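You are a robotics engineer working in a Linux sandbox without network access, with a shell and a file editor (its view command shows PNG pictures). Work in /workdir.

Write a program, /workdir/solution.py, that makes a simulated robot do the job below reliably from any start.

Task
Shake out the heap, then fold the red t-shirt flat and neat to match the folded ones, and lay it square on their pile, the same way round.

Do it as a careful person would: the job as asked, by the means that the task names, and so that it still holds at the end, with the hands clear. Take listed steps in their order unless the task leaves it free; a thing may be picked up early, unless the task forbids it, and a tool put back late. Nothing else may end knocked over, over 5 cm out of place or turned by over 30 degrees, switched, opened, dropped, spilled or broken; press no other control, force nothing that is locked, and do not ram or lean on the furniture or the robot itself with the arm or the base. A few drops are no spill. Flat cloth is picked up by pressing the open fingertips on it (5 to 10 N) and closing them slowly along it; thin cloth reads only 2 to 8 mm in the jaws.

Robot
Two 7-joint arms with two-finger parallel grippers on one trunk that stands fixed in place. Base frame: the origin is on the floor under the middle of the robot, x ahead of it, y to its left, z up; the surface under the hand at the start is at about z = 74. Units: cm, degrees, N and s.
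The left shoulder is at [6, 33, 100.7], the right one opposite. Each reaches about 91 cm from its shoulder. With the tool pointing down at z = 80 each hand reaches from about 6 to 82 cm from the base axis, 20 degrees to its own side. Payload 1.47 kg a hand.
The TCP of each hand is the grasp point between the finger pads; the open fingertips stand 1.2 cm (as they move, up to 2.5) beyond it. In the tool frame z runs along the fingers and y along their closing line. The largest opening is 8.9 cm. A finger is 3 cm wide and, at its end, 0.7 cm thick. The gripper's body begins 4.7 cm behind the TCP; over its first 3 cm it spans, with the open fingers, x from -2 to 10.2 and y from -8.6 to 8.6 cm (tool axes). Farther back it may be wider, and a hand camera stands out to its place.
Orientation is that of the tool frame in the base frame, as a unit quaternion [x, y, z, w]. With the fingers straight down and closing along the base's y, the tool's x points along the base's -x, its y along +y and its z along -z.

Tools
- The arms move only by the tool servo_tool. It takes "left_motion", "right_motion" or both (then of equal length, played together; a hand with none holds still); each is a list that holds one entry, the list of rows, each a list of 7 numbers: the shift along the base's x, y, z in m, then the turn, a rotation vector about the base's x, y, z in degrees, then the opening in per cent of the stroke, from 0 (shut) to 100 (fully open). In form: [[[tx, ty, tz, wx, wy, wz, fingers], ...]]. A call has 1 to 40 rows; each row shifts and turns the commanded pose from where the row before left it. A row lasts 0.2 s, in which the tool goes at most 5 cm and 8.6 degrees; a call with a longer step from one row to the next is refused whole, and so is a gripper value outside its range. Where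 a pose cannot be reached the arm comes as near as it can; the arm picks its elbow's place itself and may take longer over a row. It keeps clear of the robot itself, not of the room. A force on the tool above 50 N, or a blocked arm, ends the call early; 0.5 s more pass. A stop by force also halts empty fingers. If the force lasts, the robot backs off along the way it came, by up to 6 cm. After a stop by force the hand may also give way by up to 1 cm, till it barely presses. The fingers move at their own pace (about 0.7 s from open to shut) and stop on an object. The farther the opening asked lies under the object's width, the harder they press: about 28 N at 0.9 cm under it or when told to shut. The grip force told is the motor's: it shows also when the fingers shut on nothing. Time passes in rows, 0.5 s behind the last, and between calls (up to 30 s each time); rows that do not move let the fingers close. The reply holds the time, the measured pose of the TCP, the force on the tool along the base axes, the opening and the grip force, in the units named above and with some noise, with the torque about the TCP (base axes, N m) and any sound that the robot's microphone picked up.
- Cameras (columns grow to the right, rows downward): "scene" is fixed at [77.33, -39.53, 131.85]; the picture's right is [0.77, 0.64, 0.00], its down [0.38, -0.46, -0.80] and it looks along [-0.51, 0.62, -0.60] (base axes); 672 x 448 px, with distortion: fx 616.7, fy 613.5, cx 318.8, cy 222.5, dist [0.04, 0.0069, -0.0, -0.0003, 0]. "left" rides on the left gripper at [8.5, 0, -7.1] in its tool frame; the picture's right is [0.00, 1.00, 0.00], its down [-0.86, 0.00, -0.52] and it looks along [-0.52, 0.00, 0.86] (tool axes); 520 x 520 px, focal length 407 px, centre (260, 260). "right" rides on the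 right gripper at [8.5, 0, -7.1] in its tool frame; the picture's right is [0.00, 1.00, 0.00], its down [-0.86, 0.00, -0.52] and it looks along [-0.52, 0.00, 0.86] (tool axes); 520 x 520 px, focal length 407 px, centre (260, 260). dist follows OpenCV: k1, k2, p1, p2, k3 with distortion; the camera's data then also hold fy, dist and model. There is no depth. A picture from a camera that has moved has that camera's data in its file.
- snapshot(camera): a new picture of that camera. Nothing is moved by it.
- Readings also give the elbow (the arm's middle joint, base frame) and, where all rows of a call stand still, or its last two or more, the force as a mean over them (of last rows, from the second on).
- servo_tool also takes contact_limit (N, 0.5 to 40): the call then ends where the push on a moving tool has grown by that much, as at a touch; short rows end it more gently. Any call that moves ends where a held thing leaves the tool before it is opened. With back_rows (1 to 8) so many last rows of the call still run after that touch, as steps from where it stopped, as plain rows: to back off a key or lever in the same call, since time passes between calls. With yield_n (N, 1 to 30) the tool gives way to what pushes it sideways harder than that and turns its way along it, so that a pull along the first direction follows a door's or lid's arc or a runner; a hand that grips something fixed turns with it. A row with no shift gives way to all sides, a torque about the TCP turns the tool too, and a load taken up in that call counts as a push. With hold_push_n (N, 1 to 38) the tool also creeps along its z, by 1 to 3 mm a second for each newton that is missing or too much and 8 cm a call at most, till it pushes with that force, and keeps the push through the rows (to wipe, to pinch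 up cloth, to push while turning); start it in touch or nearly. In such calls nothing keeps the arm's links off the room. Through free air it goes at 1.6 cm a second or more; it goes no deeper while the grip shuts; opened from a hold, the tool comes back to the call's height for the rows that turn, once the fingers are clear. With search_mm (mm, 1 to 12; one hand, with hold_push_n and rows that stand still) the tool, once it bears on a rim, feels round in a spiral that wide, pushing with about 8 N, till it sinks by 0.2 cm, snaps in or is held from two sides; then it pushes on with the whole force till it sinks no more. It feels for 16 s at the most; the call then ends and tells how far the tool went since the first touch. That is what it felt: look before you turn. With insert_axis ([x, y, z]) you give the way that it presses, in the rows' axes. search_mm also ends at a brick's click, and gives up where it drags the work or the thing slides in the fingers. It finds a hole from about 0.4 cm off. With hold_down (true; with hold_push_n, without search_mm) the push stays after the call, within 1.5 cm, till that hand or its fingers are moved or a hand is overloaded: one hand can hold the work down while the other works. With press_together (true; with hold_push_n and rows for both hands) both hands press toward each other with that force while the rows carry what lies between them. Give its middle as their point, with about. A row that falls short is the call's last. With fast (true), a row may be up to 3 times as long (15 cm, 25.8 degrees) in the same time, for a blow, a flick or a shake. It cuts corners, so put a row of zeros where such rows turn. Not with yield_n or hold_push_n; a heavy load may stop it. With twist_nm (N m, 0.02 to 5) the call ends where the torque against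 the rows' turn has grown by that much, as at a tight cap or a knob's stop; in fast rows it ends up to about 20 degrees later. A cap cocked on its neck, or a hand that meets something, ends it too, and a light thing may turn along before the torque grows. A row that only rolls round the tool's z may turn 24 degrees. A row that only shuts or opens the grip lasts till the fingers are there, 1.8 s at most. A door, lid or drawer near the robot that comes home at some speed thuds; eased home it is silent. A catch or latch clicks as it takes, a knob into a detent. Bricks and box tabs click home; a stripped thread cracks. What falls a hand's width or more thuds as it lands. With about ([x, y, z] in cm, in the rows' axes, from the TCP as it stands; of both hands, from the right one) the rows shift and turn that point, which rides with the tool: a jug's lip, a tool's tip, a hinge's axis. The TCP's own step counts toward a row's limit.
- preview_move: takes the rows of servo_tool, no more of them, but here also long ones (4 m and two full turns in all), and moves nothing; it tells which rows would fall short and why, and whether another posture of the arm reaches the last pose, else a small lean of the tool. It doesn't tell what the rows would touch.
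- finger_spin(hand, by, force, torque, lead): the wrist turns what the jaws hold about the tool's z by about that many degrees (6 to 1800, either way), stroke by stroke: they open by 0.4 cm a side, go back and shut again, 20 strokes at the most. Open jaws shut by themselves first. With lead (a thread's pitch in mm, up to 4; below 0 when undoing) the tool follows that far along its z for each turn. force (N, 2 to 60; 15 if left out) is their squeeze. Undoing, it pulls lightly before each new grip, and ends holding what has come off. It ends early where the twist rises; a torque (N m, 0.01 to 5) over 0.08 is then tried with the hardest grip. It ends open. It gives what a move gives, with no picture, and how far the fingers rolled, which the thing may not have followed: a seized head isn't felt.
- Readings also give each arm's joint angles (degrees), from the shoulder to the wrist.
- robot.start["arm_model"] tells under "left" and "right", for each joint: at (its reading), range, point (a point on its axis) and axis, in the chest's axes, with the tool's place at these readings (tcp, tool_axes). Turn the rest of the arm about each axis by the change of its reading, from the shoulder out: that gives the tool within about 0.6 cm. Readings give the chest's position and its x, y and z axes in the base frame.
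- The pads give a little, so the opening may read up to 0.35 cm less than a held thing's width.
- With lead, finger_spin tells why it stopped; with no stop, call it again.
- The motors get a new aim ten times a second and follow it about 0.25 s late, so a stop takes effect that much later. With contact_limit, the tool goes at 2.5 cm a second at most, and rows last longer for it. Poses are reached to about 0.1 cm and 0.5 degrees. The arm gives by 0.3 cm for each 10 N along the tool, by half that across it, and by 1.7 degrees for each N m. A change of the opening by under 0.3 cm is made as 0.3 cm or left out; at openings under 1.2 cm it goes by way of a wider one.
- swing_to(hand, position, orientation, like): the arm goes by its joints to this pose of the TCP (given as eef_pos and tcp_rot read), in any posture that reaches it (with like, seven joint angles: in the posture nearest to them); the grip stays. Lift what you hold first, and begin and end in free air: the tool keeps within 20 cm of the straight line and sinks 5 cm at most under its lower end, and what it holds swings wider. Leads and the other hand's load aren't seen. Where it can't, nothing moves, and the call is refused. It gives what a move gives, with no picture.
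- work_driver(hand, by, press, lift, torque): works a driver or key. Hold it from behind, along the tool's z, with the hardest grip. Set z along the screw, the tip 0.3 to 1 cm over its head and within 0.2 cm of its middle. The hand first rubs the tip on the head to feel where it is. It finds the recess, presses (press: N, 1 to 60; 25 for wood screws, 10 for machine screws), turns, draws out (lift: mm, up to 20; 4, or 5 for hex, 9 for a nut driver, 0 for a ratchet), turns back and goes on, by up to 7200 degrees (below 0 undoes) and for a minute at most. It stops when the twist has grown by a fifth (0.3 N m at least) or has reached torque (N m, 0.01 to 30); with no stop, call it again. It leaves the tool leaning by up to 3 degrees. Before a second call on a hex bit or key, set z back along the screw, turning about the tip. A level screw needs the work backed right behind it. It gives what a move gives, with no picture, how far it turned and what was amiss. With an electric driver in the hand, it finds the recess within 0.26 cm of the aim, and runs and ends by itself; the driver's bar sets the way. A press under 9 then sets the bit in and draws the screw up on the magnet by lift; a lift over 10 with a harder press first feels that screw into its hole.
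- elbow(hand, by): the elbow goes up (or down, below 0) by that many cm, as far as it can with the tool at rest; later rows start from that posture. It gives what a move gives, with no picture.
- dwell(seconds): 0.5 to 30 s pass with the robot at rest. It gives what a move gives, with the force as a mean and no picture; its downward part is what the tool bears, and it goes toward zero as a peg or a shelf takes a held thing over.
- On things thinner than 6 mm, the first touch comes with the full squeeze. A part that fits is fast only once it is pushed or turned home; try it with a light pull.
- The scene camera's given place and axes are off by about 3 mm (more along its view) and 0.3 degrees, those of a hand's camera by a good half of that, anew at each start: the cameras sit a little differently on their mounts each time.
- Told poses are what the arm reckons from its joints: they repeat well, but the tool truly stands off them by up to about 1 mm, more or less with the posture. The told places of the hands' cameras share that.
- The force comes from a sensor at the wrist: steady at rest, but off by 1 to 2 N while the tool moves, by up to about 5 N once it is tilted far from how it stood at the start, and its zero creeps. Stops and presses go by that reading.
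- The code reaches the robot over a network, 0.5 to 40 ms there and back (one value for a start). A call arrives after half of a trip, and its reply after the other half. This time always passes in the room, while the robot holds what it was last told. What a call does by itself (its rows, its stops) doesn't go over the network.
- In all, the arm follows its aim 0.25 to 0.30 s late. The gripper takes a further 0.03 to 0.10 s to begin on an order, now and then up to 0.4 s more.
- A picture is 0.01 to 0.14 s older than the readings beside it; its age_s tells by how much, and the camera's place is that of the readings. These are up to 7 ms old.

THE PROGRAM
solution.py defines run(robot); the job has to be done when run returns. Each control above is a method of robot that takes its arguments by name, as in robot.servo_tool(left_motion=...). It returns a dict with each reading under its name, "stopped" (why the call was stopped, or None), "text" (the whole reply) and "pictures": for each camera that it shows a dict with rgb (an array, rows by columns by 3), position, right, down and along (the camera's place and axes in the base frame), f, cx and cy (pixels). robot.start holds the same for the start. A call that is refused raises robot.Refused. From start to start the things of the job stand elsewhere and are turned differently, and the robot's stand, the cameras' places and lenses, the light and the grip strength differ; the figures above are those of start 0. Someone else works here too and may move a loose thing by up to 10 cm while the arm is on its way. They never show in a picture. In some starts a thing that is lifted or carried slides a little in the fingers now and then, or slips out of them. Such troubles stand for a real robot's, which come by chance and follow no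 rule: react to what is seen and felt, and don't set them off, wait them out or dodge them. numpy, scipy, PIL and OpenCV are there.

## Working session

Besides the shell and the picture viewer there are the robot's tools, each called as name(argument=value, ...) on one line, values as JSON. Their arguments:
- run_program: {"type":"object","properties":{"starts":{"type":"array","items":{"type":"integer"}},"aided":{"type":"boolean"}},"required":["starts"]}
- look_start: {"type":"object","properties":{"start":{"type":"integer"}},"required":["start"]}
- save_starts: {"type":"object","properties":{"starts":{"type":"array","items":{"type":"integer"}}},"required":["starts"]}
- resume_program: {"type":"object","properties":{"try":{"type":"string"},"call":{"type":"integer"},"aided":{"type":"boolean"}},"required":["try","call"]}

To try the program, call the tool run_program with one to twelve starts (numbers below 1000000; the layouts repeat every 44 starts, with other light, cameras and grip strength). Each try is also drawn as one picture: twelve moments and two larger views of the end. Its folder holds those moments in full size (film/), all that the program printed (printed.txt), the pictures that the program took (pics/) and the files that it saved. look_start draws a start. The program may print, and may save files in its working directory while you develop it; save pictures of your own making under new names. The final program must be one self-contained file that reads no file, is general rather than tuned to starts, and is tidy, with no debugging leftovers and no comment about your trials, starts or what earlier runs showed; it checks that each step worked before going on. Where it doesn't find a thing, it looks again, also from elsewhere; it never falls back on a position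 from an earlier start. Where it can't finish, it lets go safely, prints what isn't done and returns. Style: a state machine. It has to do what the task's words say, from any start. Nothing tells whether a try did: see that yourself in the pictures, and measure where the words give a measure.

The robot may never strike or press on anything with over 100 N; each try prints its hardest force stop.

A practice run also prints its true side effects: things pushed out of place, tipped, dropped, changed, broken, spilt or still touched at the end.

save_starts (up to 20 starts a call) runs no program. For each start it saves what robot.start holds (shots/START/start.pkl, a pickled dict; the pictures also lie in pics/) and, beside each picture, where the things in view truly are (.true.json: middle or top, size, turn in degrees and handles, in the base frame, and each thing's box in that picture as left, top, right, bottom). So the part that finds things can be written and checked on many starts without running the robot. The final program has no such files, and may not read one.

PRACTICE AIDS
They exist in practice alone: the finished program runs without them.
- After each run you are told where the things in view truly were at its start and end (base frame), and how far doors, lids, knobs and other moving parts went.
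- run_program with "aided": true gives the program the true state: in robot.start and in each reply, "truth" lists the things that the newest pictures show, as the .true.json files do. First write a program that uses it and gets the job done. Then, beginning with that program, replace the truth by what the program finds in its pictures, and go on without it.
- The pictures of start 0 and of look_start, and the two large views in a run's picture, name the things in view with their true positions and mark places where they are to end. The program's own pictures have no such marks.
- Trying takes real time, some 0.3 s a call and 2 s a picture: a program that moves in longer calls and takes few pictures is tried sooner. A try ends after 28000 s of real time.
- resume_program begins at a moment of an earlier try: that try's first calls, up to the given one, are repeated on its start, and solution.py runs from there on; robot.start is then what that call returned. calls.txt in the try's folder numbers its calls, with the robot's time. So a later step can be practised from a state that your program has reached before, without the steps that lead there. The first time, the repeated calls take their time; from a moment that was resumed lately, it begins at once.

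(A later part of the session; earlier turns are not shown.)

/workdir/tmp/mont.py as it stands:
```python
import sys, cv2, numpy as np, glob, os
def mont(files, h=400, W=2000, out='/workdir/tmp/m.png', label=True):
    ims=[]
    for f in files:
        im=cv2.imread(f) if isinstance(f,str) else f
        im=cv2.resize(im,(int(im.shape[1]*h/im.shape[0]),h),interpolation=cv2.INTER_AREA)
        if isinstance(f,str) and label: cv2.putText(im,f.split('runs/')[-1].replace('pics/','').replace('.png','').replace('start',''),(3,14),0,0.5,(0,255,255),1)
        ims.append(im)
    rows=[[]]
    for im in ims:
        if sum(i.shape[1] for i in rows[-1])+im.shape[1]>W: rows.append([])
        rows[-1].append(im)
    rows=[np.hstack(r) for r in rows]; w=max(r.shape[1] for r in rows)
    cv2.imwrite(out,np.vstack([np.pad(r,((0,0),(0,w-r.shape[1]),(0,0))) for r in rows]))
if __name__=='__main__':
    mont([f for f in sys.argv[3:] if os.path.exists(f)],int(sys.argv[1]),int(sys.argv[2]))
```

run_program(starts=[0,1,2,9,6,23,30,37], aided=true)

```text
start 0: the program ran to its end; ended at 269 s after 137 calls; force stops 0; side effects: none; picture: runs/016_start0/film.png
truly, at the start (base frame, cm): red work t-shirt middle [50.7, -3.7, 78.4], its own corners (two of the hem, then the upper outer ends) [[41.3, -4.5, 74.3], [51.7, -1.9, 74.2], [42.6, -16.2, 75.2], [43.8, 2.2, 74.1]], the middle of its top edge [61.6, -6.9, 74.4], 12% lying open; folded red t-shirt middle [56.4, -51.2, 76.9], turned -106.0 degrees; folded red t-shirt middle [57.9, -50.5, 74.9], turned -109.0 degrees
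truly, at the end (base frame, cm): red work t-shirt middle [53.9, -52.9, 79.2], its own corners (two of the hem, then the upper outer ends) [[63.5, -55.2, 79.1], [65.0, -59.1, 78.7], [62.8, -53.1, 79.6], [56.0, -60.6, 78.0]], the middle of its top edge [72.5, -58.5, 78.1], 28% lying open
D span 72.7
D fit [ 61.2 -11.9] -45 117 print 30.3125
S span 42.0
S fit [83.2 11.9] 0 -3 sides [-23.4  23.2] print 30.4375
H span 46.9
push ('right', 25) 90.0 [ -4.  -15.6] -> [ 62.2 -39. ] -33
  at [ 61.9 -41.3] -32 goal [ 53.5 -33. ] -35
drag [-8.4  8.3]
  at [ 53.5 -33. ] -32 goal [ 53.5 -33. ] -35
half [69.  24.2] 1 0 line [-36.5  -3. ] sides [-25.5  23.5]
P widths 0.65 0.48 pull 2.8138631490297072
packet length [array([-17.5,  15.7]), array([-20. ,  17.1]), array([-18.7,  17.2]), array([-18.3,  16.6])] width [array([-14.8,  14. ]), array([-14.8,  14. ]), array([-15.3,  14.2])]
truth top 82.7
push ('left', 25) 0.0 [-19.4   0. ] -> [ 62.  -38.3] -32
  at [ 62.5 -40. ] -32 goal [ 56.3 -51.6] -17
push ('right', 0) -90.0 [-0.  15.6] -> [ 58.3 -46.8] -32
  at [ 57.  -48.4] -33 goal [ 56.3 -51.6] -17
push ('right', 25) 90.0 [  4.  -15.6] -> [ 59.  -44.9] -28
  at [ 57.4 -46.3] -26 goal [ 56.3 -51.6] -17
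push ('right', 25) -90.0 [-6.  15.6] -> [ 55.6 -50.9] -17
  at [ 54.5 -50.2] -26 goal [ 56.3 -51.6] -17

start 1: the program ran to its end; ended at 290 s after 131 calls; force stops 0; side effects: none; picture: runs/016_start1/film.png
truly, at the start (base frame, cm): red work t-shirt middle [47.3, -13.2, 78.4], its own corners (two of the hem, then the upper outer ends) [[56.7, -12.5, 74.3], [46.3, -15.1, 74.2], [55.4, -0.7, 75.2], [54.2, -19.2, 74.1]], the middle of its top edge [36.4, -10.1, 74.4], 12% lying open
truly, at the end (base frame, cm): red work t-shirt middle [56.7, -55.5, 79.0], its own corners (two of the hem, then the upper outer ends) [[54.9, -50.3, 78.9], [51.5, -46.9, 79.3], [73.1, -47.9, 78.5], [60.4, -59.4, 78.0]], the middle of its top edge [79.5, -57.9, 78.1], 32% lying open
D span 68.9
D fit [ 49.6 -12.2] -46 87 print 25.25
S span 42.9
S fit [79.2  8. ] 1 2 sides [-21.8  23.5] print 30.0
H span 46.3
push ('right', 0) 90.0 [ -6.  -15.6] -> [ 64.8 -38.4] -35
  at [ 64.9 -38.3] -33 goal [ 48.8 -33. ] -35
drag [-16.2   5.3]
  at [ 47.9 -32.7] -33 goal [ 48.8 -33. ] -35
half [67.2 28.9] 10 0 line [-38.9  -0.6] sides [-32.7  18.3]
P widths 0.43 0.36 pull 0.7921087025774545
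packet length [array([-21.5,  15. ]), array([-21.1,  17.2]), array([-20.7,  18.6]), array([-20.2,  18.1])] width [array([-14.2,  13.3]), array([-14. ,  13.3]), array([-14.1,  13.4])]
truth top 83.0
push ('left', 25) 0.0 [-19.4   0. ] -> [ 63.  -42.5] -33
  at [ 61.9 -40.4] -28 goal [ 59.  -55.2] -3
push ('right', 25) 90.0 [  4.  -15.6] -> [ 63.3 -37.7] -24
  at [ 62.4 -38.4] -24 goal [ 59.  -55.2] -3
push ('right', 0) -90.0 [-4.  15.6] -> [ 58.4 -55.9] -3
  at [ 59.4 -56.3] -1 goal [ 59.  -55.2] -3

start 2: the program ran to its end; ended at 256 s after 123 calls; force stops 0; side effects: shirt pile was pushed out of place; picture: runs/016_start2/film.png
truly, at the start (base frame, cm): red work t-shirt middle [40.7, -3.7, 78.4], its own corners (two of the hem, then the upper outer ends) [[31.3, -4.5, 74.3], [41.7, -1.9, 74.2], [32.6, -16.2, 75.2], [33.8, 2.2, 74.1]], the middle of its top edge [51.6, -6.9, 74.4], 12% lying open; folded red t-shirt middle [53.0, -47.8, 76.9], turned -92.0 degrees; folded red t-shirt middle [54.7, -47.7, 74.9], turned -95.0 degrees
truly, at the end (base frame, cm): red work t-shirt middle [50.9, -49.2, 79.3], its own corners (two of the hem, then the upper outer ends) [[60.6, -51.4, 78.9], [61.9, -53.1, 78.9], [59.8, -45.0, 78.7], [54.1, -58.3, 78.0]], the middle of its top edge [70.9, -50.2, 78.1], 28% lying open
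D span 72.1
D fit [ 55.4 -14.5] -49 104 print 28.3125
S span 42.9
S fit [72.  12.5] -2 -6 sides [-22.  23.] print 28.8125
H span 45.6
push ('right', 25) 90.0 [ -8.  -15.6] -> [ 57.6 -34.8] -35
  at [ 57.6 -37.2] -32 goal [ 47. -33.] -35
drag [-10.6   4.2]
  at [ 46.5 -32.7] -32 goal [ 47. -33.] -35
half [63.5 23.8] 2 0 line [-36.7  -2.7] sides [-25.3  23.7]
P widths 0.44 0.48 pull 0.8490722527485552
packet length [array([-16.8,  16.1]), array([-20.3,  17.8]), array([-18.9,  18.5]), array([-19.3,  16.8])] width [array([-15.7,  13.8]), array([-14.4,  13.6]), array([-14.6,  13.6])]
truth top 82.3
push ('left', 25) 0.0 [-19.4  -2. ] -> [ 55.2 -37.6] -26
  at [ 56.1 -38.3] -23 goal [ 53.1 -47.9] -3
push ('right', 25) -90.0 [-6.  15.6] -> [ 53.6 -48. ] -6
  at [ 54.7 -49.2] -4 goal [ 53.1 -47.9] -3

start 9: the program ran to its end; ended at 186 s after 94 calls; force stops 1, the hardest at 50 N; side effects: shirt pile was pushed out of place; picture: runs/016_start9/film.png
truly, at the start (base frame, cm): red work t-shirt middle [57.4, -13.2, 78.4], its own corners (two of the hem, then the upper outer ends) [[66.7, -12.5, 74.3], [56.3, -15.1, 74.2], [65.4, -0.7, 75.2], [64.2, -19.2, 74.1]], the middle of its top edge [46.4, -10.1, 74.4], 12% lying open; folded red t-shirt middle [60.7, -50.8, 76.9], turned -88.0 degrees; folded red t-shirt middle [62.4, -50.2, 74.9], turned -91.0 degrees
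truly, at the end (base frame, cm): red work t-shirt middle [54.7, 22.7, 74.7], its own corners (two of the hem, then the upper outer ends) [[66.3, 40.3, 74.3], [59.2, -4.4, 74.2], [65.1, -2.6, 74.1], [57.2, 46.8, 74.2]], the middle of its top edge [75.3, 26.6, 74.2], 56% lying open
D span 69.3
D fit [ 59.  -13.7] -45 85 print 28.5625
S span 41.9
S fit [86.2  8.4] 5 1 sides [-22.3  23.2] print 31.3125
H span 46.5
push ('right', 25) 90.0 [ -8.  -15.6] -> [ 65.4 -35.7] -36
  at [ 65.6 -37.6] -33 goal [ 58.5 -33. ] -35
drag [-7.1  4.6]
  at [ 58.  -32.8] -33 goal [ 58.5 -33. ] -35
half [76.3 26.8] 7 0 line [-38.5  -1.3] sides [-29.6  20.2]
SETBACK in fold_sides a move was cut short

start 6: the program ran to its end; ended at 263 s after 125 calls; force stops 0; side effects: shirt pile is still touched; picture: runs/016_start6/film.png
truly, at the start (base frame, cm): red work t-shirt middle [42.3, 1.8, 78.4], its own corners (two of the hem, then the upper outer ends) [[51.7, 2.5, 74.3], [41.3, -0.1, 74.2], [50.4, 14.3, 75.2], [49.2, -4.2, 74.1]], the middle of its top edge [31.4, 4.9, 74.4], 12% lying open
truly, at the end (base frame, cm): folded red t-shirt middle [45.7, -45.8, 74.9], turned -96.0 degrees; folded red t-shirt middle [44.1, -48.2, 76.9], turned -93.0 degrees
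D span 71.3
D fit [51.2 -1. ] -48 116 print 25.75
S span 41.2
S fit [71.9 24.8] 9 1 sides [-22.5  22. ] print 33.625
H span 45.2
push ('right', 25) -90.0 [ 8.  15.6] -> [ 42.3 -46.1] -10
  at [ 42.6 -45.4] -9 goal [ 47. -33.] -35
push ('right', 25) 90.0 [ -6.  -15.6] -> [ 47.7 -32.5] -34
  at [ 47.4 -34.1] -31 goal [ 47. -33.] -35
swing refused right [ 36.5   2.8 133. ] it found no way there; nothing moved
half [63.8 24.8] 6 0 line [-36.9  -1.4] sides [-26.  22.]
P widths 0.48 0.39 pull 0.40214410733751954
packet length [array([-22.5,  16.3]), array([-22. ,  18.3]), array([-21.1,  18. ]), array([-20. ,  17.3])] width [array([-15.8,  13.8]), array([-14.4,  13.6]), array([-14.8,  13.7])]
truth top 84.6
push ('right', 25) -90.0 [-6.  15.6] -> [ 42.8 -49.3] -3
  at [ 45.3 -50.2] -2 goal [ 42.7 -41.1] 2
SETBACK in return_pile a move was cut short

start 23: the program ran to its end; ended at 285 s after 136 calls; force stops 0; side effects: none; picture: runs/016_start23/film.png
truly, at the start (base frame, cm): red work t-shirt middle [50.7, -3.7, 78.4], its own corners (two of the hem, then the upper outer ends) [[41.3, -4.5, 74.3], [51.7, -1.9, 74.2], [42.6, -16.3, 75.2], [43.8, 2.2, 74.1]], the middle of its top edge [61.6, -6.9, 74.4], 12% lying open; folded red t-shirt middle [55.1, -39.6, 76.9], turned -69.0 degrees; folded red t-shirt middle [56.1, -39.2, 74.9], turned -72.0 degrees
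truly, at the end (base frame, cm): red work t-shirt middle [55.0, -41.9, 79.1], its own corners (two of the hem, then the upper outer ends) [[66.1, -35.1, 78.5], [67.3, -40.7, 78.9], [59.5, -35.3, 78.8], [61.9, -46.3, 78.0]], the middle of its top edge [71.9, -34.5, 78.1], 28% lying open
D span 70.7
D fit [ 61.6 -12.1] -47 109 print 30.75
S span 42.0
S fit [82.5 15.2] 2 -4 sides [-23.   22.7] print 33.4375
H span 46.2
push ('right', 25) -90.0 [ 8.  15.6] -> [ 56.4 -45.7] 6
  at [ 56.4 -45. ] 7 goal [ 53.8 -33. ] -35
push ('right', 25) 90.0 [-10.  -15.6] -> [ 59.7 -31.7] -34
  at [ 59.8 -32. ] -29 goal [ 53.8 -33. ] -35
drag [-6. -1.]
  at [ 53.6 -33. ] -29 goal [ 53.8 -33. ] -35
half [68.7 24.1] 1 0 line [-36.2  -2.7] sides [-24.9  23.4]
P widths 0.68 0.4 pull 2.680401177217181
packet length [array([-17. ,  16.9]), array([-17.8,  18.2]), array([-17.9,  17.8]), array([-18.1,  16.4])] width [array([-14.8,  13.6]), array([-15. ,  13.2]), array([-14.2,  13.4])]
truth top 81.6
push ('right', 25) 90.0 [  8.  -15.6] -> [ 55.6 -28.4] -18
  at [ 55.2 -29.7] -16 goal [ 55.1 -39.9] 20
push ('right', 25) -90.0 [-10.   15.6] -> [ 55.5 -41.6] 19
  at [ 57.1 -42.3] 22 goal [ 55.1 -39.9] 20
push ('right', 0) 90.0 [ -2.  -15.6] -> [ 56.  -39.5] 21
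  at [ 56.2 -40.8] 21 goal [ 55.1 -39.9] 20

start 30: the program ran to its end; ended at 291 s after 136 calls; force stops 0; side effects: none; picture: runs/016_start30/film.png
truly, at the start (base frame, cm): red work t-shirt middle [55.7, -8.7, 78.4], its own corners (two of the hem, then the upper outer ends) [[46.3, -9.5, 74.3], [56.7, -6.9, 74.2], [47.6, -21.2, 75.2], [48.8, -2.8, 74.1]], the middle of its top edge [66.6, -11.9, 74.4], 12% lying open
truly, at the end (base frame, cm): red work t-shirt middle [60.2, -58.5, 79.1], its own corners (two of the hem, then the upper outer ends) [[71.4, -58.7, 78.9], [72.2, -63.9, 78.4], [66.6, -52.7, 79.2], [64.2, -64.2, 78.0]], the middle of its top edge [78.8, -57.5, 78.1], 28% lying open
D span 73.7
D fit [ 66.1 -19. ] -47 112 print 25.3125
S span 42.9
S fit [83.3  9.4] 2 -4 sides [-22.2  22. ] print 29.3125
H span 45.1
push ('right', 0) 90.0 [ -6.  -15.6] -> [ 65.9 -34.6] -35
  at [ 66.5 -34.6] -34 goal [ 58.8 -33. ] -35
drag [-7.8  1.6]
  at [ 58.2 -33. ] -35 goal [ 58.8 -33. ] -35
half [75.  21.7] 1 0 line [-36.7  -3. ] sides [-23.7  23.8]
P widths 0.48 0.44 pull 1.9043560182403452
packet length [array([-18.5,  17.1]), array([-18.8,  18.4]), array([-18.4,  17.9]), array([-18.5,  15.7])] width [array([-14. ,  13.1]), array([-14.5,  13.2]), array([-13.5,  13.5])]
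truth top 81.7
push ('right', 25) 0.0 [-19.4   2. ] -> [ 66.2 -39. ] -40
  at [ 67.  -39.1] -39 goal [ 60.  -57.3] 7
push ('right', 0) -90.0 [-10.   15.6] -> [ 65.8 -40.7] -33
  at [ 65.9 -41.1] -32 goal [ 60.  -57.3] 7
push ('right', 0) -90.0 [-4.  15.6] -> [ 61.5 -50.1] -20
  at [ 59.2 -49.9] -19 goal [ 60.  -57.3] 7
push ('right', 25) -90.0 [-10.   15.6] -> [ 58.2 -57.7] 4
  at [ 62.7 -57.5] 2 goal [ 60.  -57.3] 7

start 37: the program ran to its end; ended at 336 s after 157 calls; force stops 2, the hardest at 50 N; side effects: shirt pile was pushed out of place; picture: runs/016_start37/film.png
truly, at the start (base frame, cm): red work t-shirt middle [47.4, -13.2, 78.4], its own corners (two of the hem, then the upper outer ends) [[56.7, -12.5, 74.3], [46.3, -15.1, 74.2], [55.4, -0.7, 75.2], [54.2, -19.2, 74.1]], the middle of its top edge [36.4, -10.1, 74.4], 12% lying open
truly, at the end (base frame, cm): red work t-shirt middle [31.3, -55.2, 78.8], its own corners (two of the hem, then the upper outer ends) [[30.0, -51.1, 78.4], [37.6, -44.9, 79.3], [38.2, -71.0, 78.3], [25.5, -60.7, 78.0]], the middle of its top edge [39.9, -76.9, 78.1], 32% lying open
D span 70.4
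D fit [ 49.2 -14.6] -47 104 print 22.3125
S span 42.0
S fit [78.3  8.1] 3 2 sides [-21.9  23.2] print 26.125
H span 46.0
push ('right', 0) 90.0 [  4.  -15.6] -> [ 50.7 -49.6] 13
  at [ 50.3 -49.7] 16 goal [ 49. -33.] -35
push ('right', 25) 90.0 [-10.  -15.6] -> [ 53.5 -32.6] -37
  at [ 53.7 -32.8] -29 goal [ 49. -33.] -35
drag [-4.7 -0.2]
  at [ 48.5 -33. ] -29 goal [ 49. -33.] -35
half [67.4 25.2] 7 1 line [-39.   -1.7] sides [-27.8  21.9]
P widths 0.6 0.4 pull 0.44821972316068076
packet length [array([-23.4,  17.6]), array([-22.7,  16.9]), array([-20.9,  18.3]), array([-21.1,  17.3])] width [array([-16.1,  13.6]), array([-14.8,  13.5]), array([-14.8,  13.8])]
truth top 83.1
push ('left', 25) 0.0 [-19.4   4. ] -> [ 59.7 -41.4] -45
  at [ 57.4 -44.2] 127 goal [ 51.9 -59.5] 1
push ('right', 0) 90.0 [ -2.  -15.6] -> [ 32.8 -57.4] 110
  at [ 32.6 -54.8] -89 goal [ 51.9 -59.5] 1
push ('right', 25) 90.0 [  6.  -15.6] -> [ 57.1 -43.1] -40
  at [ 47.1 -49.8] -47 goal [ 51.9 -59.5] 1
push ('right', 25) 90.0 [  6.  -15.6] -> [ 55.  -38.4] -23
  at [ 57.2 -42. ] 160 goal [ 51.9 -59.5] 1
push ('right', 0) 90.0 [ -6.  -15.6] -> [ 38.1 -61.3] 111
  at [ 36.8 -59.9] 102 goal [ 51.9 -59.5] 1
push ('right', 25) 90.0 [  2.  -15.6] -> [ 32.9 -60.8] 104
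  at [ 33.3 -62.4] -80 goal [ 51.9 -59.5] 1
```

```bash
cd /workdir && cat > tmp/sheet.py <<'EOF'
# contact sheet: sheet.py RUN kinds starts...   kinds: comma list of map names (packet is cropped), 'side' = side view
import sys,glob,cv2,numpy as np,pickle,re
sys.path.insert(0,'/workdir/tmp')
from mont import mont
run,kinds,H,W=sys.argv[1],sys.argv[2].split(','),int(sys.argv[3]),int(sys.argv[4])
dirs=[f'/workdir/runs/{run}_start{k}' for k in sys.argv[5:]] or sorted(glob.glob(f'/workdir/runs/{run}_start*'),key=lambda d:int(d.split('start')[1]))
ims=[]
for d in dirs:
    for k in kinds:
        if k=='side':
            fs=[f"{d}/s{int(f.split('/')[-1][:3])+2:03d}_left.pkl" for f in sorted(glob.glob(f'{d}/*_packet.png'))]
        elif k.startswith('scene'):
            fs=sorted(glob.glob(f'{d}/s*_scene.pkl'))[int(k[5:]):][:1]
        else: fs=sorted(glob.glob(f'{d}/*_{k}.png'))
        for f in fs:
            if f.endswith('pkl'):
                try: im=pickle.load(open(f,'rb'))['pic']['rgb'][...,::-1].copy()
                except FileNotFoundError: continue
                if k=='side': im=im[130:400]
            else:
                im=cv2.imread(f)
                if k.startswith('p'):
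                    g=(im[...,1]==255)&(im[...,2]==0); i,j=np.nonzero(g); ci,cj=int(i.mean()),int(j.mean())
                    im=np.pad(im,((220,220),(220,220),(0,0)))[ci+10:ci+430,cj+20:cj+420].copy()
            im=cv2.resize(im,(im.shape[1]*H//im.shape[0],H),interpolation=cv2.INTER_AREA)
            cv2.putText(im,d.split('start')[1]+' '+f.split('/')[-1][:-4],(3,14),0,0.5,(0,255,255),1); ims.append(im)
mont(ims,H,W)
EOF
python3 tmp/sheet.py 016 flat,half,packet 300 2300
```

```text
(no output)
```

View /workdir/tmp/m.png

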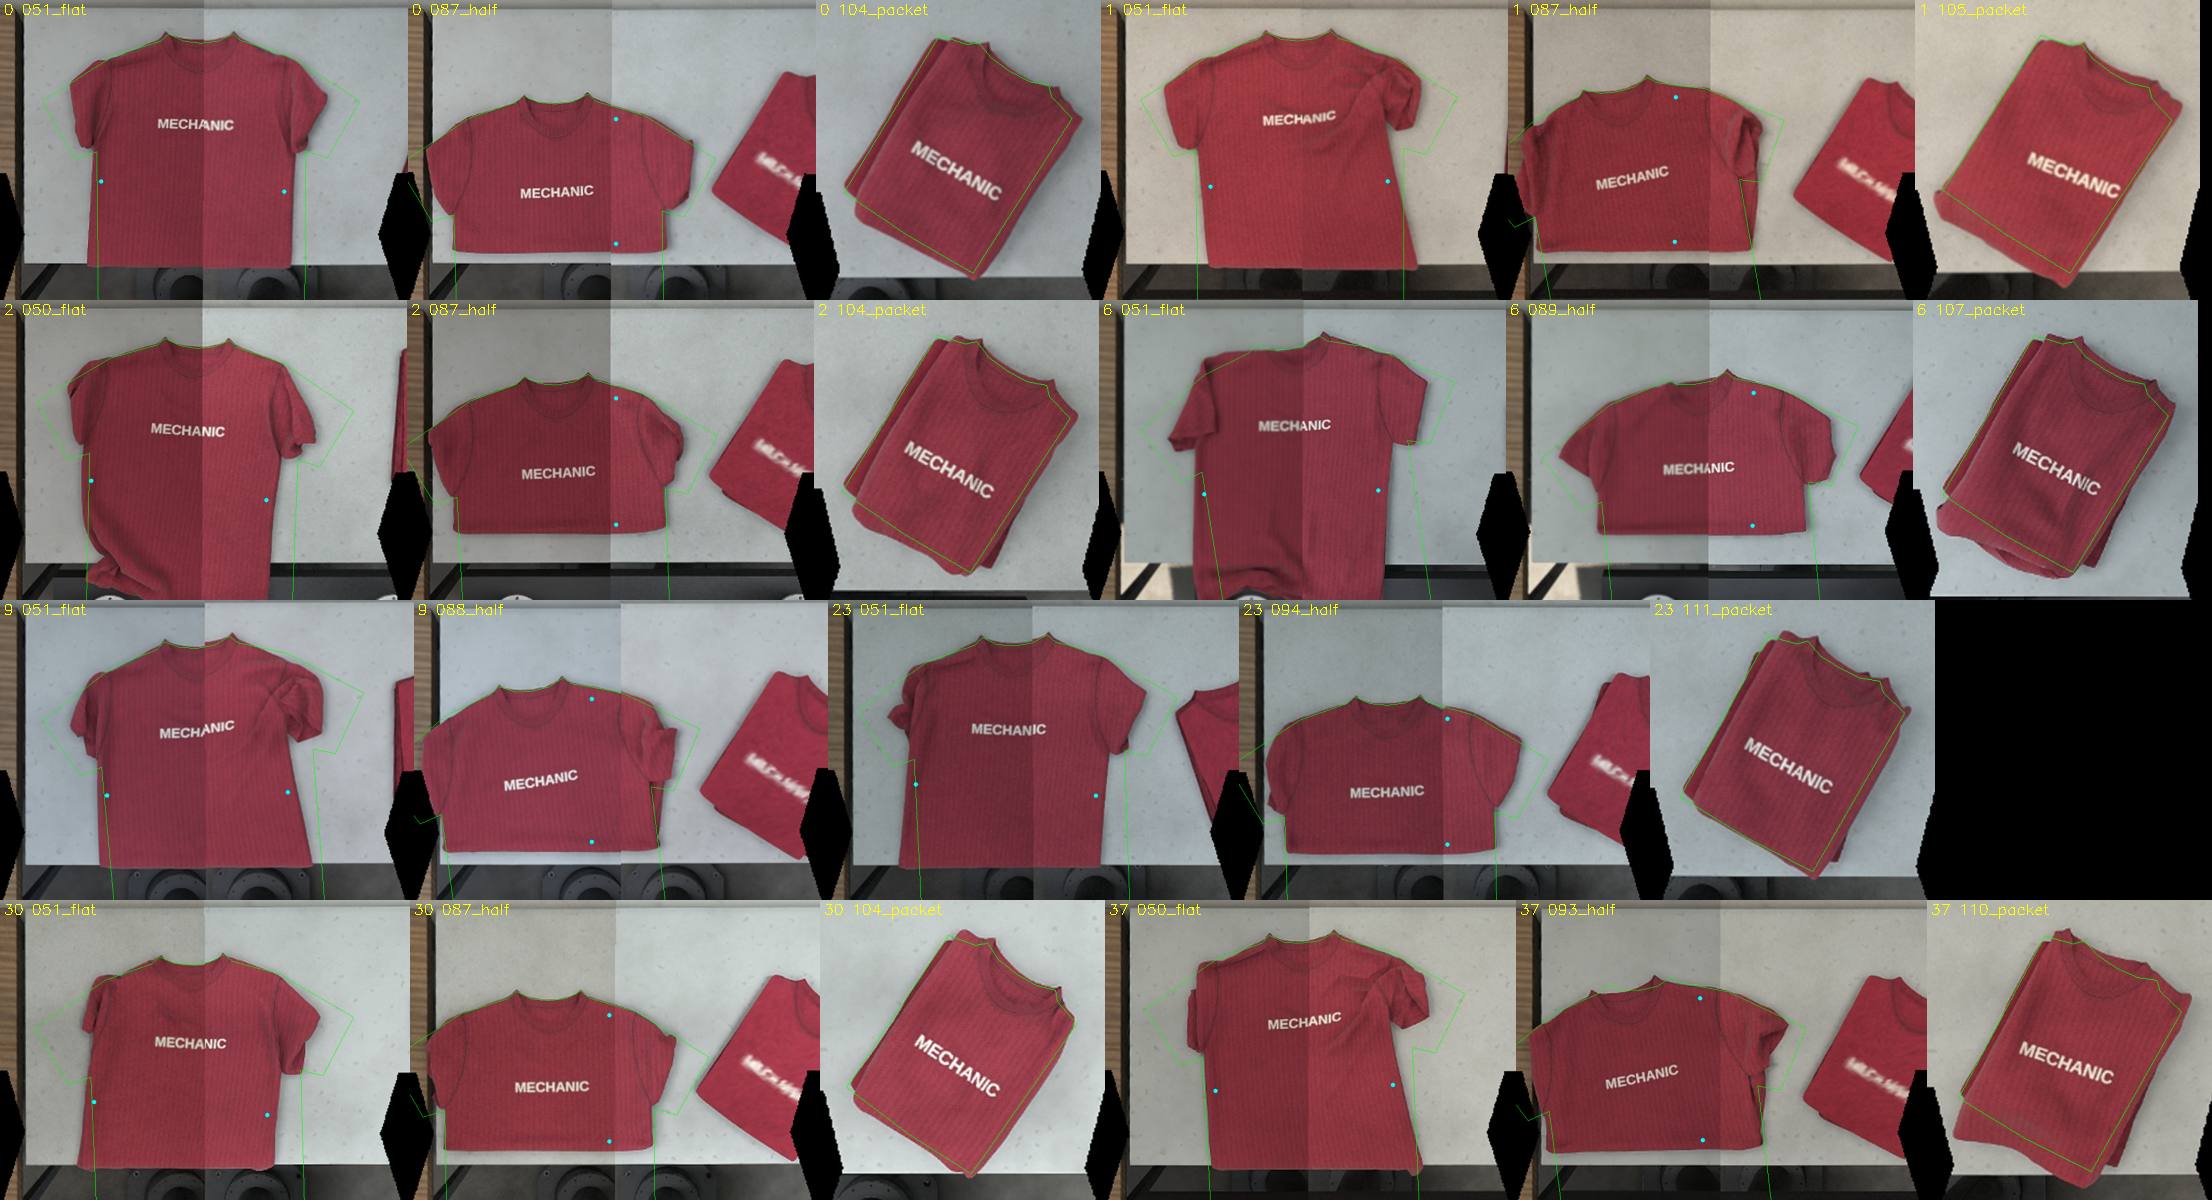

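```bash
cd /workdir && python3 tmp/sheet.py 016 packet,side 380 2250 0 2 23 30 1 6
```

```text
(no output)
```

View /workdir/tmp/m.png

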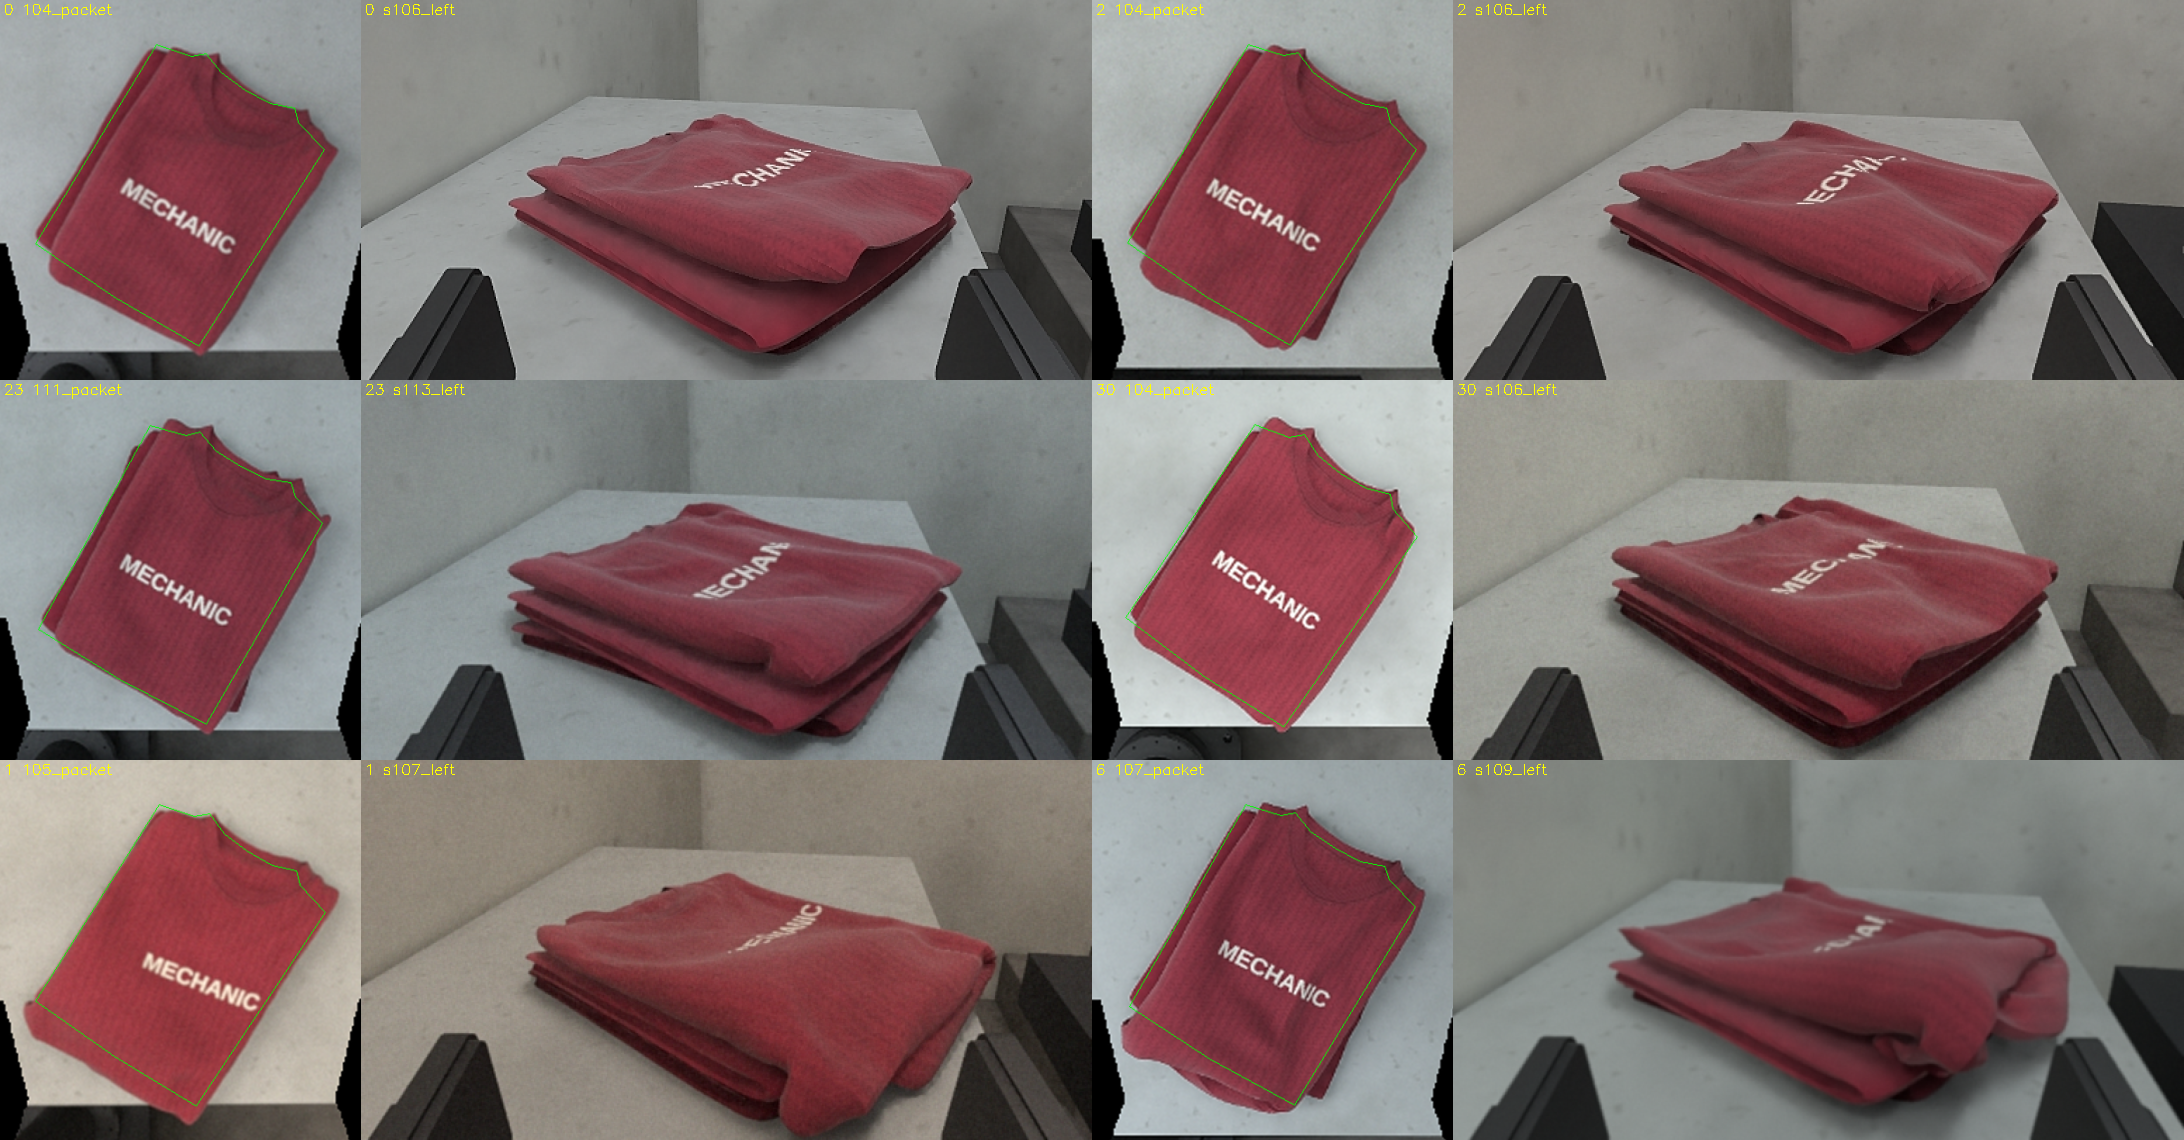

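```bash
cd /workdir && python3 tmp/sheet.py 016 pile 250 2200 2 23 6 0 30; grep -A8 "STOP.*passed its limit" runs/016_start9/log.txt | cut -c1-220 | head -20;  grep -B6 "STOP.*passed its limit" runs/016_start9/log.txt | cut -c1-220 | head; tail -22 runs/016_start6/log.txt | cut -c1-250 | head -18
```

```text
#90 swing n=0  t=184.6 (+1.4, wall 1/1181) STOP stopped (left hand): the force on the tool passed its limit at 50 N (the readings are from after the stop); the commanded pose is now the measured one
     l [ 49.   25.3 105.9] F[ 0.3 -0.1  1.5] w8.84 j[ 24 -17  -8 123 -14  64  29] e[  3  35 130]
     TEXT the right wrist leant on something, up to 10 N | stops so far: 1, the hardest at 50 N | stopped (left hand): the force on the tool passed its limit at 50 N (the readings are from after the stop); the commanded 
  stance left [39.7 12.8] 0 10
#91 servo n=9  t=185.9 (+1.3, wall 1/1183) 
     l [ 48.9  25.5 105.5] F[ 0.3 -0.2  0. ] w4.96 j[ 24 -17  -8 123 -14  65  30] e[  3  35 130]
     r [70.7 12.6 92.4] F[ 0.3 -0.4  0.9] w5.0 j[ 48  48 -13  71 -48  31  78] e[ 24 -15 116]
     TEXT left hand out of reach, approached as far as the arm can: row 1 (row 1: the arm would meet the other arm; short by 4.6 cm and 2.0 degrees) | stops so far: 1, the hardest at 50 N
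SETBACK in fold_sides a move was cut short
#88 snap right
half [76.3 26.8] 7 0 line [-38.5  -1.3] sides [-29.6  20.2]
== half H [[66.3, 40.3, 74.3], [59.2, -4.4, 74.2]] S [[65.1, -2.6, 74.1], [57.2, 46.8, 74.2]] N [75.3, 26.6, 74.2] open 0.56 top 77.7
#89 swing n=0  t=183.2 (+2.1, wall 1/1180) 
     r [70.7 12.7 94.5] F[ 0.4 -0.3  0.8] w8.88 j[ 48  47 -12  70 -46  33  76] e[ 24 -15 117]
  stance right [72.4 12.8] 0 50
#90 swing n=0  t=184.6 (+1.4, wall 1/1181) STOP stopped (left hand): the force on the tool passed its limit at 50 N (the readings are from after the stop); the commanded pose is now the measured one
     r [ 38.5 -32.1  77.4] F[ 6.4 13.3 21.2] w9.03 j[ 41   2 -29 153 -40  37 139] e[ 12 -31 130]
#116 servo n=6  t=253.5 (+2.1, wall 6/1467) 
     r [ 37.7 -30.   98.2] F[ 0.2  0.1 -0.4] w8.88 j[ 42 -34 -30 141 -18  73 116] e[ -2 -44 127]
push ('right', 25) -90.0 [-6.  15.6] -> [ 42.8 -49.3] -3
#117 servo n=12  t=256.4 (+2.9, wall 1/1469) 
     r [ 36.8 -49.3 133. ] F[ 1.1 -0.3 -0.6] w8.88 j[ 61 -57 -28  93 -45 103  14] e[ -3 -54 120]
#118 snap right
pile [ 45.3 -50.2] -1.8802626173571184 61.14720442939059
== pile H [[39.2, -54.3, 78.5], [29.8, -45.4, 80.2]] S [[51.0, -44.2, 78.8], [45.8, -57.2, 78.0]] N [61.5, -51.4, 78.1] open 0.31 top 84.4
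  at [ 45.3 -50.2] -2 goal [ 42.7 -41.1] 2
#119 swing n=0  t=258.7 (+2.3, wall 1/1471) 
     r [ 37.9 -30.9  92.8] F[ 0.1 -0.1 -0.2] w8.88 j[ 55 -40 -46 148 -30  66 -58] e[  0 -48 126]
#120 servo n=3  t=259.9 (+1.2, wall 1/1472) 
     r [ 38.  -30.7  82. ] F[ 0.   0.2 -0.4] w8.88 j[ 61 -24 -62 156 -33  41 -59] e[  5 -44 129]
#121 servo n=2 {'contact_limit': 8.0} t=262.7 (+2.8, wall 2/1474) STOP stopped in row 2 (right hand): the force on the tool changed by as much as was asked; the commanded pose now lies on the row's line, as far along as the tool got
     r [ 37.9 -30.8  77.2] F[ 0.4 -0.8  0.7] w8.88 j[ 76 -10 -76 159 -23  25 -67] e[ 10 -38 130]
     TEXT stopped in row 2 (right hand): the force on the tool changed by as much as was asked; the commanded pose now lies on the row's line, as far along as the tool got
SETBACK in return_pile a move was cut short
```

View /workdir/tmp/m.png

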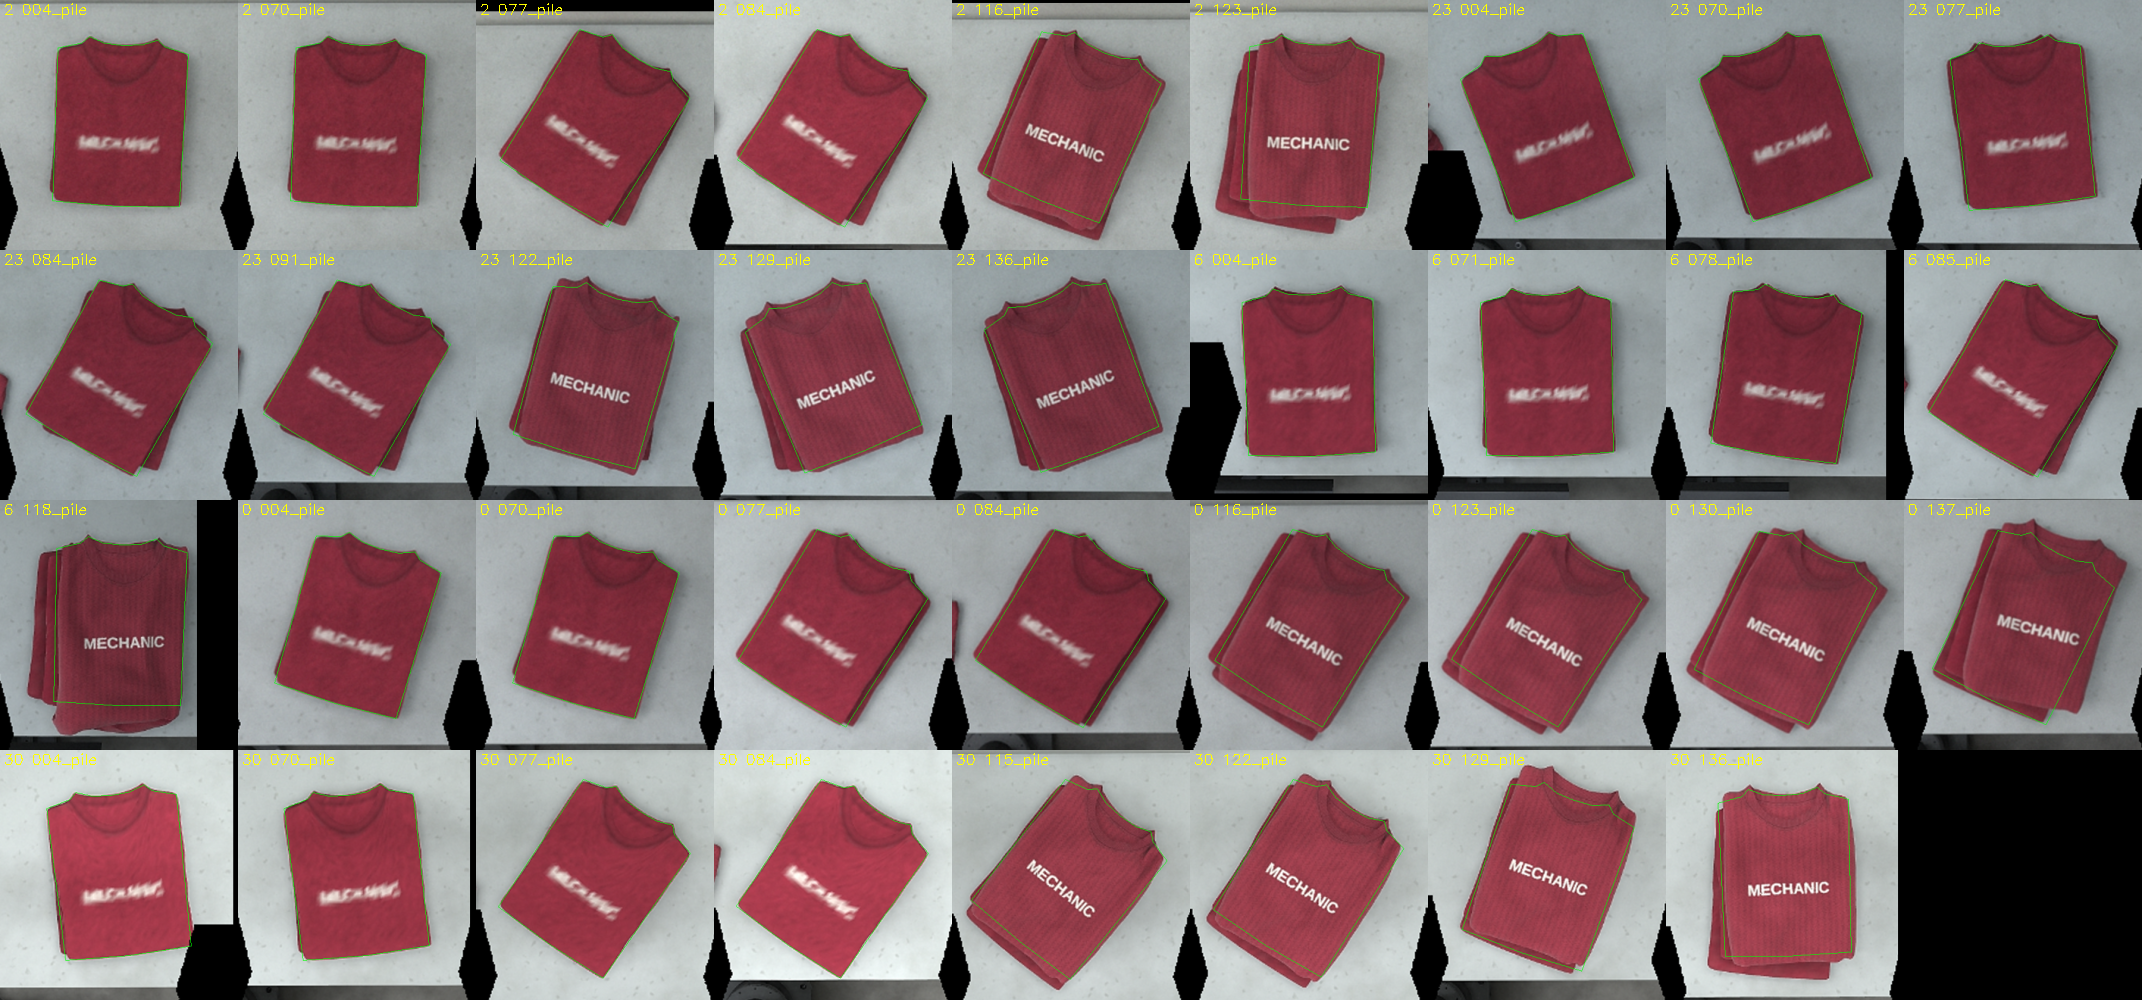

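```bash
cd /workdir && for k in 0 2 23 30 6 1 37; do echo "$k $(grep -E '^== (flat|half) ' runs/016_start$k/log.txt | cut -c1-150)"; grep "stance" runs/016_start$k/log.txt | tr -d '\n' | sed 's/  stance//g'; echo; done; python3 tmp/sheet.py 016 diag,scene0,scene2,scene3,scene4,scene5 250 2300 6 1 30
```

```text
0 == flat H [[25.8, 37.0, 61.4], [26.9, -5.9, 61.4]] S [[68.8, -14.5, 74.1], [69.0, 37.8, 74.1]] N [81.8, 12.1, 74.2] open 0.75 top 77.1
== half H [[62.0, 47.2, 74.2], [61.7, 0.0, 74.5]] S [[57.5, -4.7, 74.2], [55.8, 50.3, 74.1]] N [67.1, 23.9, 74.2] open 0.53 top 76.6
 right [ 45.4 -16.2] 55 0 left [53.6  4.3] -81 0 left [70.   6.9] 45 10 right [ 42.2 -20.4] 45 0 left [48.9 35. ] 87 0 right [46.6 -7.5] 87 0 right [63.4 10.2] 0 10 left [34.5 10.2] 0 0
2 == flat H [[15.1, 36.5, 75.0], [13.5, -1.8, 74.2]] S [[49.6, -11.6, 77.6], [57.6, 39.5, 74.2]] N [70.1, 12.8, 74.2] open 0.79 top 78.9
== half H [[55.6, 45.8, 74.2], [52.4, 2.4, 74.2]] S [[46.3, -5.4, 74.1], [47.6, 50.0, 74.2]] N [61.9, 23.9, 74.2] open 0.52 top 77.5
 right [ 35.6 -15.9] 56 0 left [54.9  0.6] -86 0 left [65.5  3.7] -139 0 right [ 35.9 -21.7] 41 0 left [39.  37.3] 84 0 right [34.5 -3.5] 84 0 right [58.2  9.8] 0 0 left [28.7  9.8] 0 0
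23 == flat H [[25.8, 42.0, 61.6], [26.8, -2.2, 59.9]] S [[68.8, -11.6, 74.1], [65.9, 43.2, 74.7]] N [81.2, 15.3, 74.2] open 0.73 top 76.9
== half H [[62.0, 46.7, 74.2], [59.4, 1.3, 74.2]] S [[57.9, -3.1, 74.1], [50.8, 48.9, 74.1]] N [67.3, 24.1, 74.2] open 0.51 top 77.6
 right [ 45.5 -16. ] 54 0 left [52.4  6.9] -72 0 left [70.9  6.5] 43 10 right [ 42.3 -20. ] 43 0 left [48.3 38. ] 86 0 right [45.7 -3.5] 86 0 right [63.4 10.1] 0 10 left [34.5 10.1] 0 0
30 == flat H [[28.6, 33.5, 59.1], [29.6, -4.2, 57.2]] S [[68.6, -16.8, 74.1], [66.6, 33.8, 74.8]] N [81.0, 9.0, 74.2] open 0.66 top 77.2
== half H [[66.5, 45.2, 74.2], [66.1, -0.4, 74.2]] S [[63.9, -4.1, 74.2], [57.7, 48.4, 73.5]] N [73.1, 21.7, 74.2] open 0.52 top 77.3
 right [ 50.6 -20.7] 56 0 left [59.5 -0.7] -97 0 left [75.3 -0.3] 23 40 right [ 46.8 -27. ] 43 0 left [49.4 32. ] 86 0 right [46.4 -8. ] 86 0 right [69.4  7.7] 0 20 left [40.2  7.7] 0 10
6 == flat H [[9.3, 44.3, 74.2], [10.1, 2.9, 74.1]] S [[61.5, -4.5, 74.1], [52.6, 42.8, 76.0]] N [69.0, 22.3, 74.2] open 0.83 top 77.2
== half H [[51.9, 46.7, 74.4], [52.6, 0.8, 74.2]] S [[51.6, -4.5, 74.1], [46.5, 54.9, 74.1]] N [62.5, 24.1, 74.2] open 0.54 top 77.1
 right [47.8 14. ] 53 0 left [35.2 13.3] -65 0 left [60.9 17.5] 42 0 right [31.8 -8.5] 42 0 right [36.9  3.5] 91 0 left [36. 44.] 91 0 right [59.6 10.8] 0 10 left [28.7 11.1] 0 0
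1 == flat H [[20.2, 24.5, 61.6], [23.8, -19.2, 71.2]] S [[63.3, -18.6, 75.4], [64.8, 36.3, 74.1]] N [77.3, 7.6, 74.2] open 0.77 top 78.0
== half H [[56.5, 40.2, 74.2], [48.2, -4.2, 74.2]] S [[56.5, -3.7, 74.3], [47.5, 48.0, 74.4]] N [65.2, 28.2, 74.2] open 0.56 top 77.9
 right [52.7 -0.9] 59 0 left [38.6 -1.2] -87 0 left [58.6  6.6] -136 0 right [ 30.4 -20.4] 44 0 right [ 44.3 -12.8] 92 0 left [43.1 28.5] -88 0 right [63.9 14.9] 0 30 left [30.2 15.2] 0 0
37 == flat H [[20.0, 24.9, 61.0], [22.4, -19.8, 71.0]] S [[62.7, -18.9, 77.8], [64.7, 31.4, 74.1]] N [76.4, 8.0, 74.2] open 0.74 top 78.0
== half H [[57.2, 41.2, 74.1], [48.3, -3.0, 74.1]] S [[59.2, -7.8, 74.3], [47.2, 47.0, 74.1]] N [64.9, 28.2, 74.2] open 0.56 top 77.3
 right [52.5 -0.9] 61 0 left [40.2  0.1] -92 0 left [58.6  4. ] -137 0 right [ 30.  -22.5] 43 0 right [ 43.5 -13. ] 92 0 left [42. 28.] -88 0 right [63.4 11.1] 1 10 left [30.7 10.5] 1 0
```

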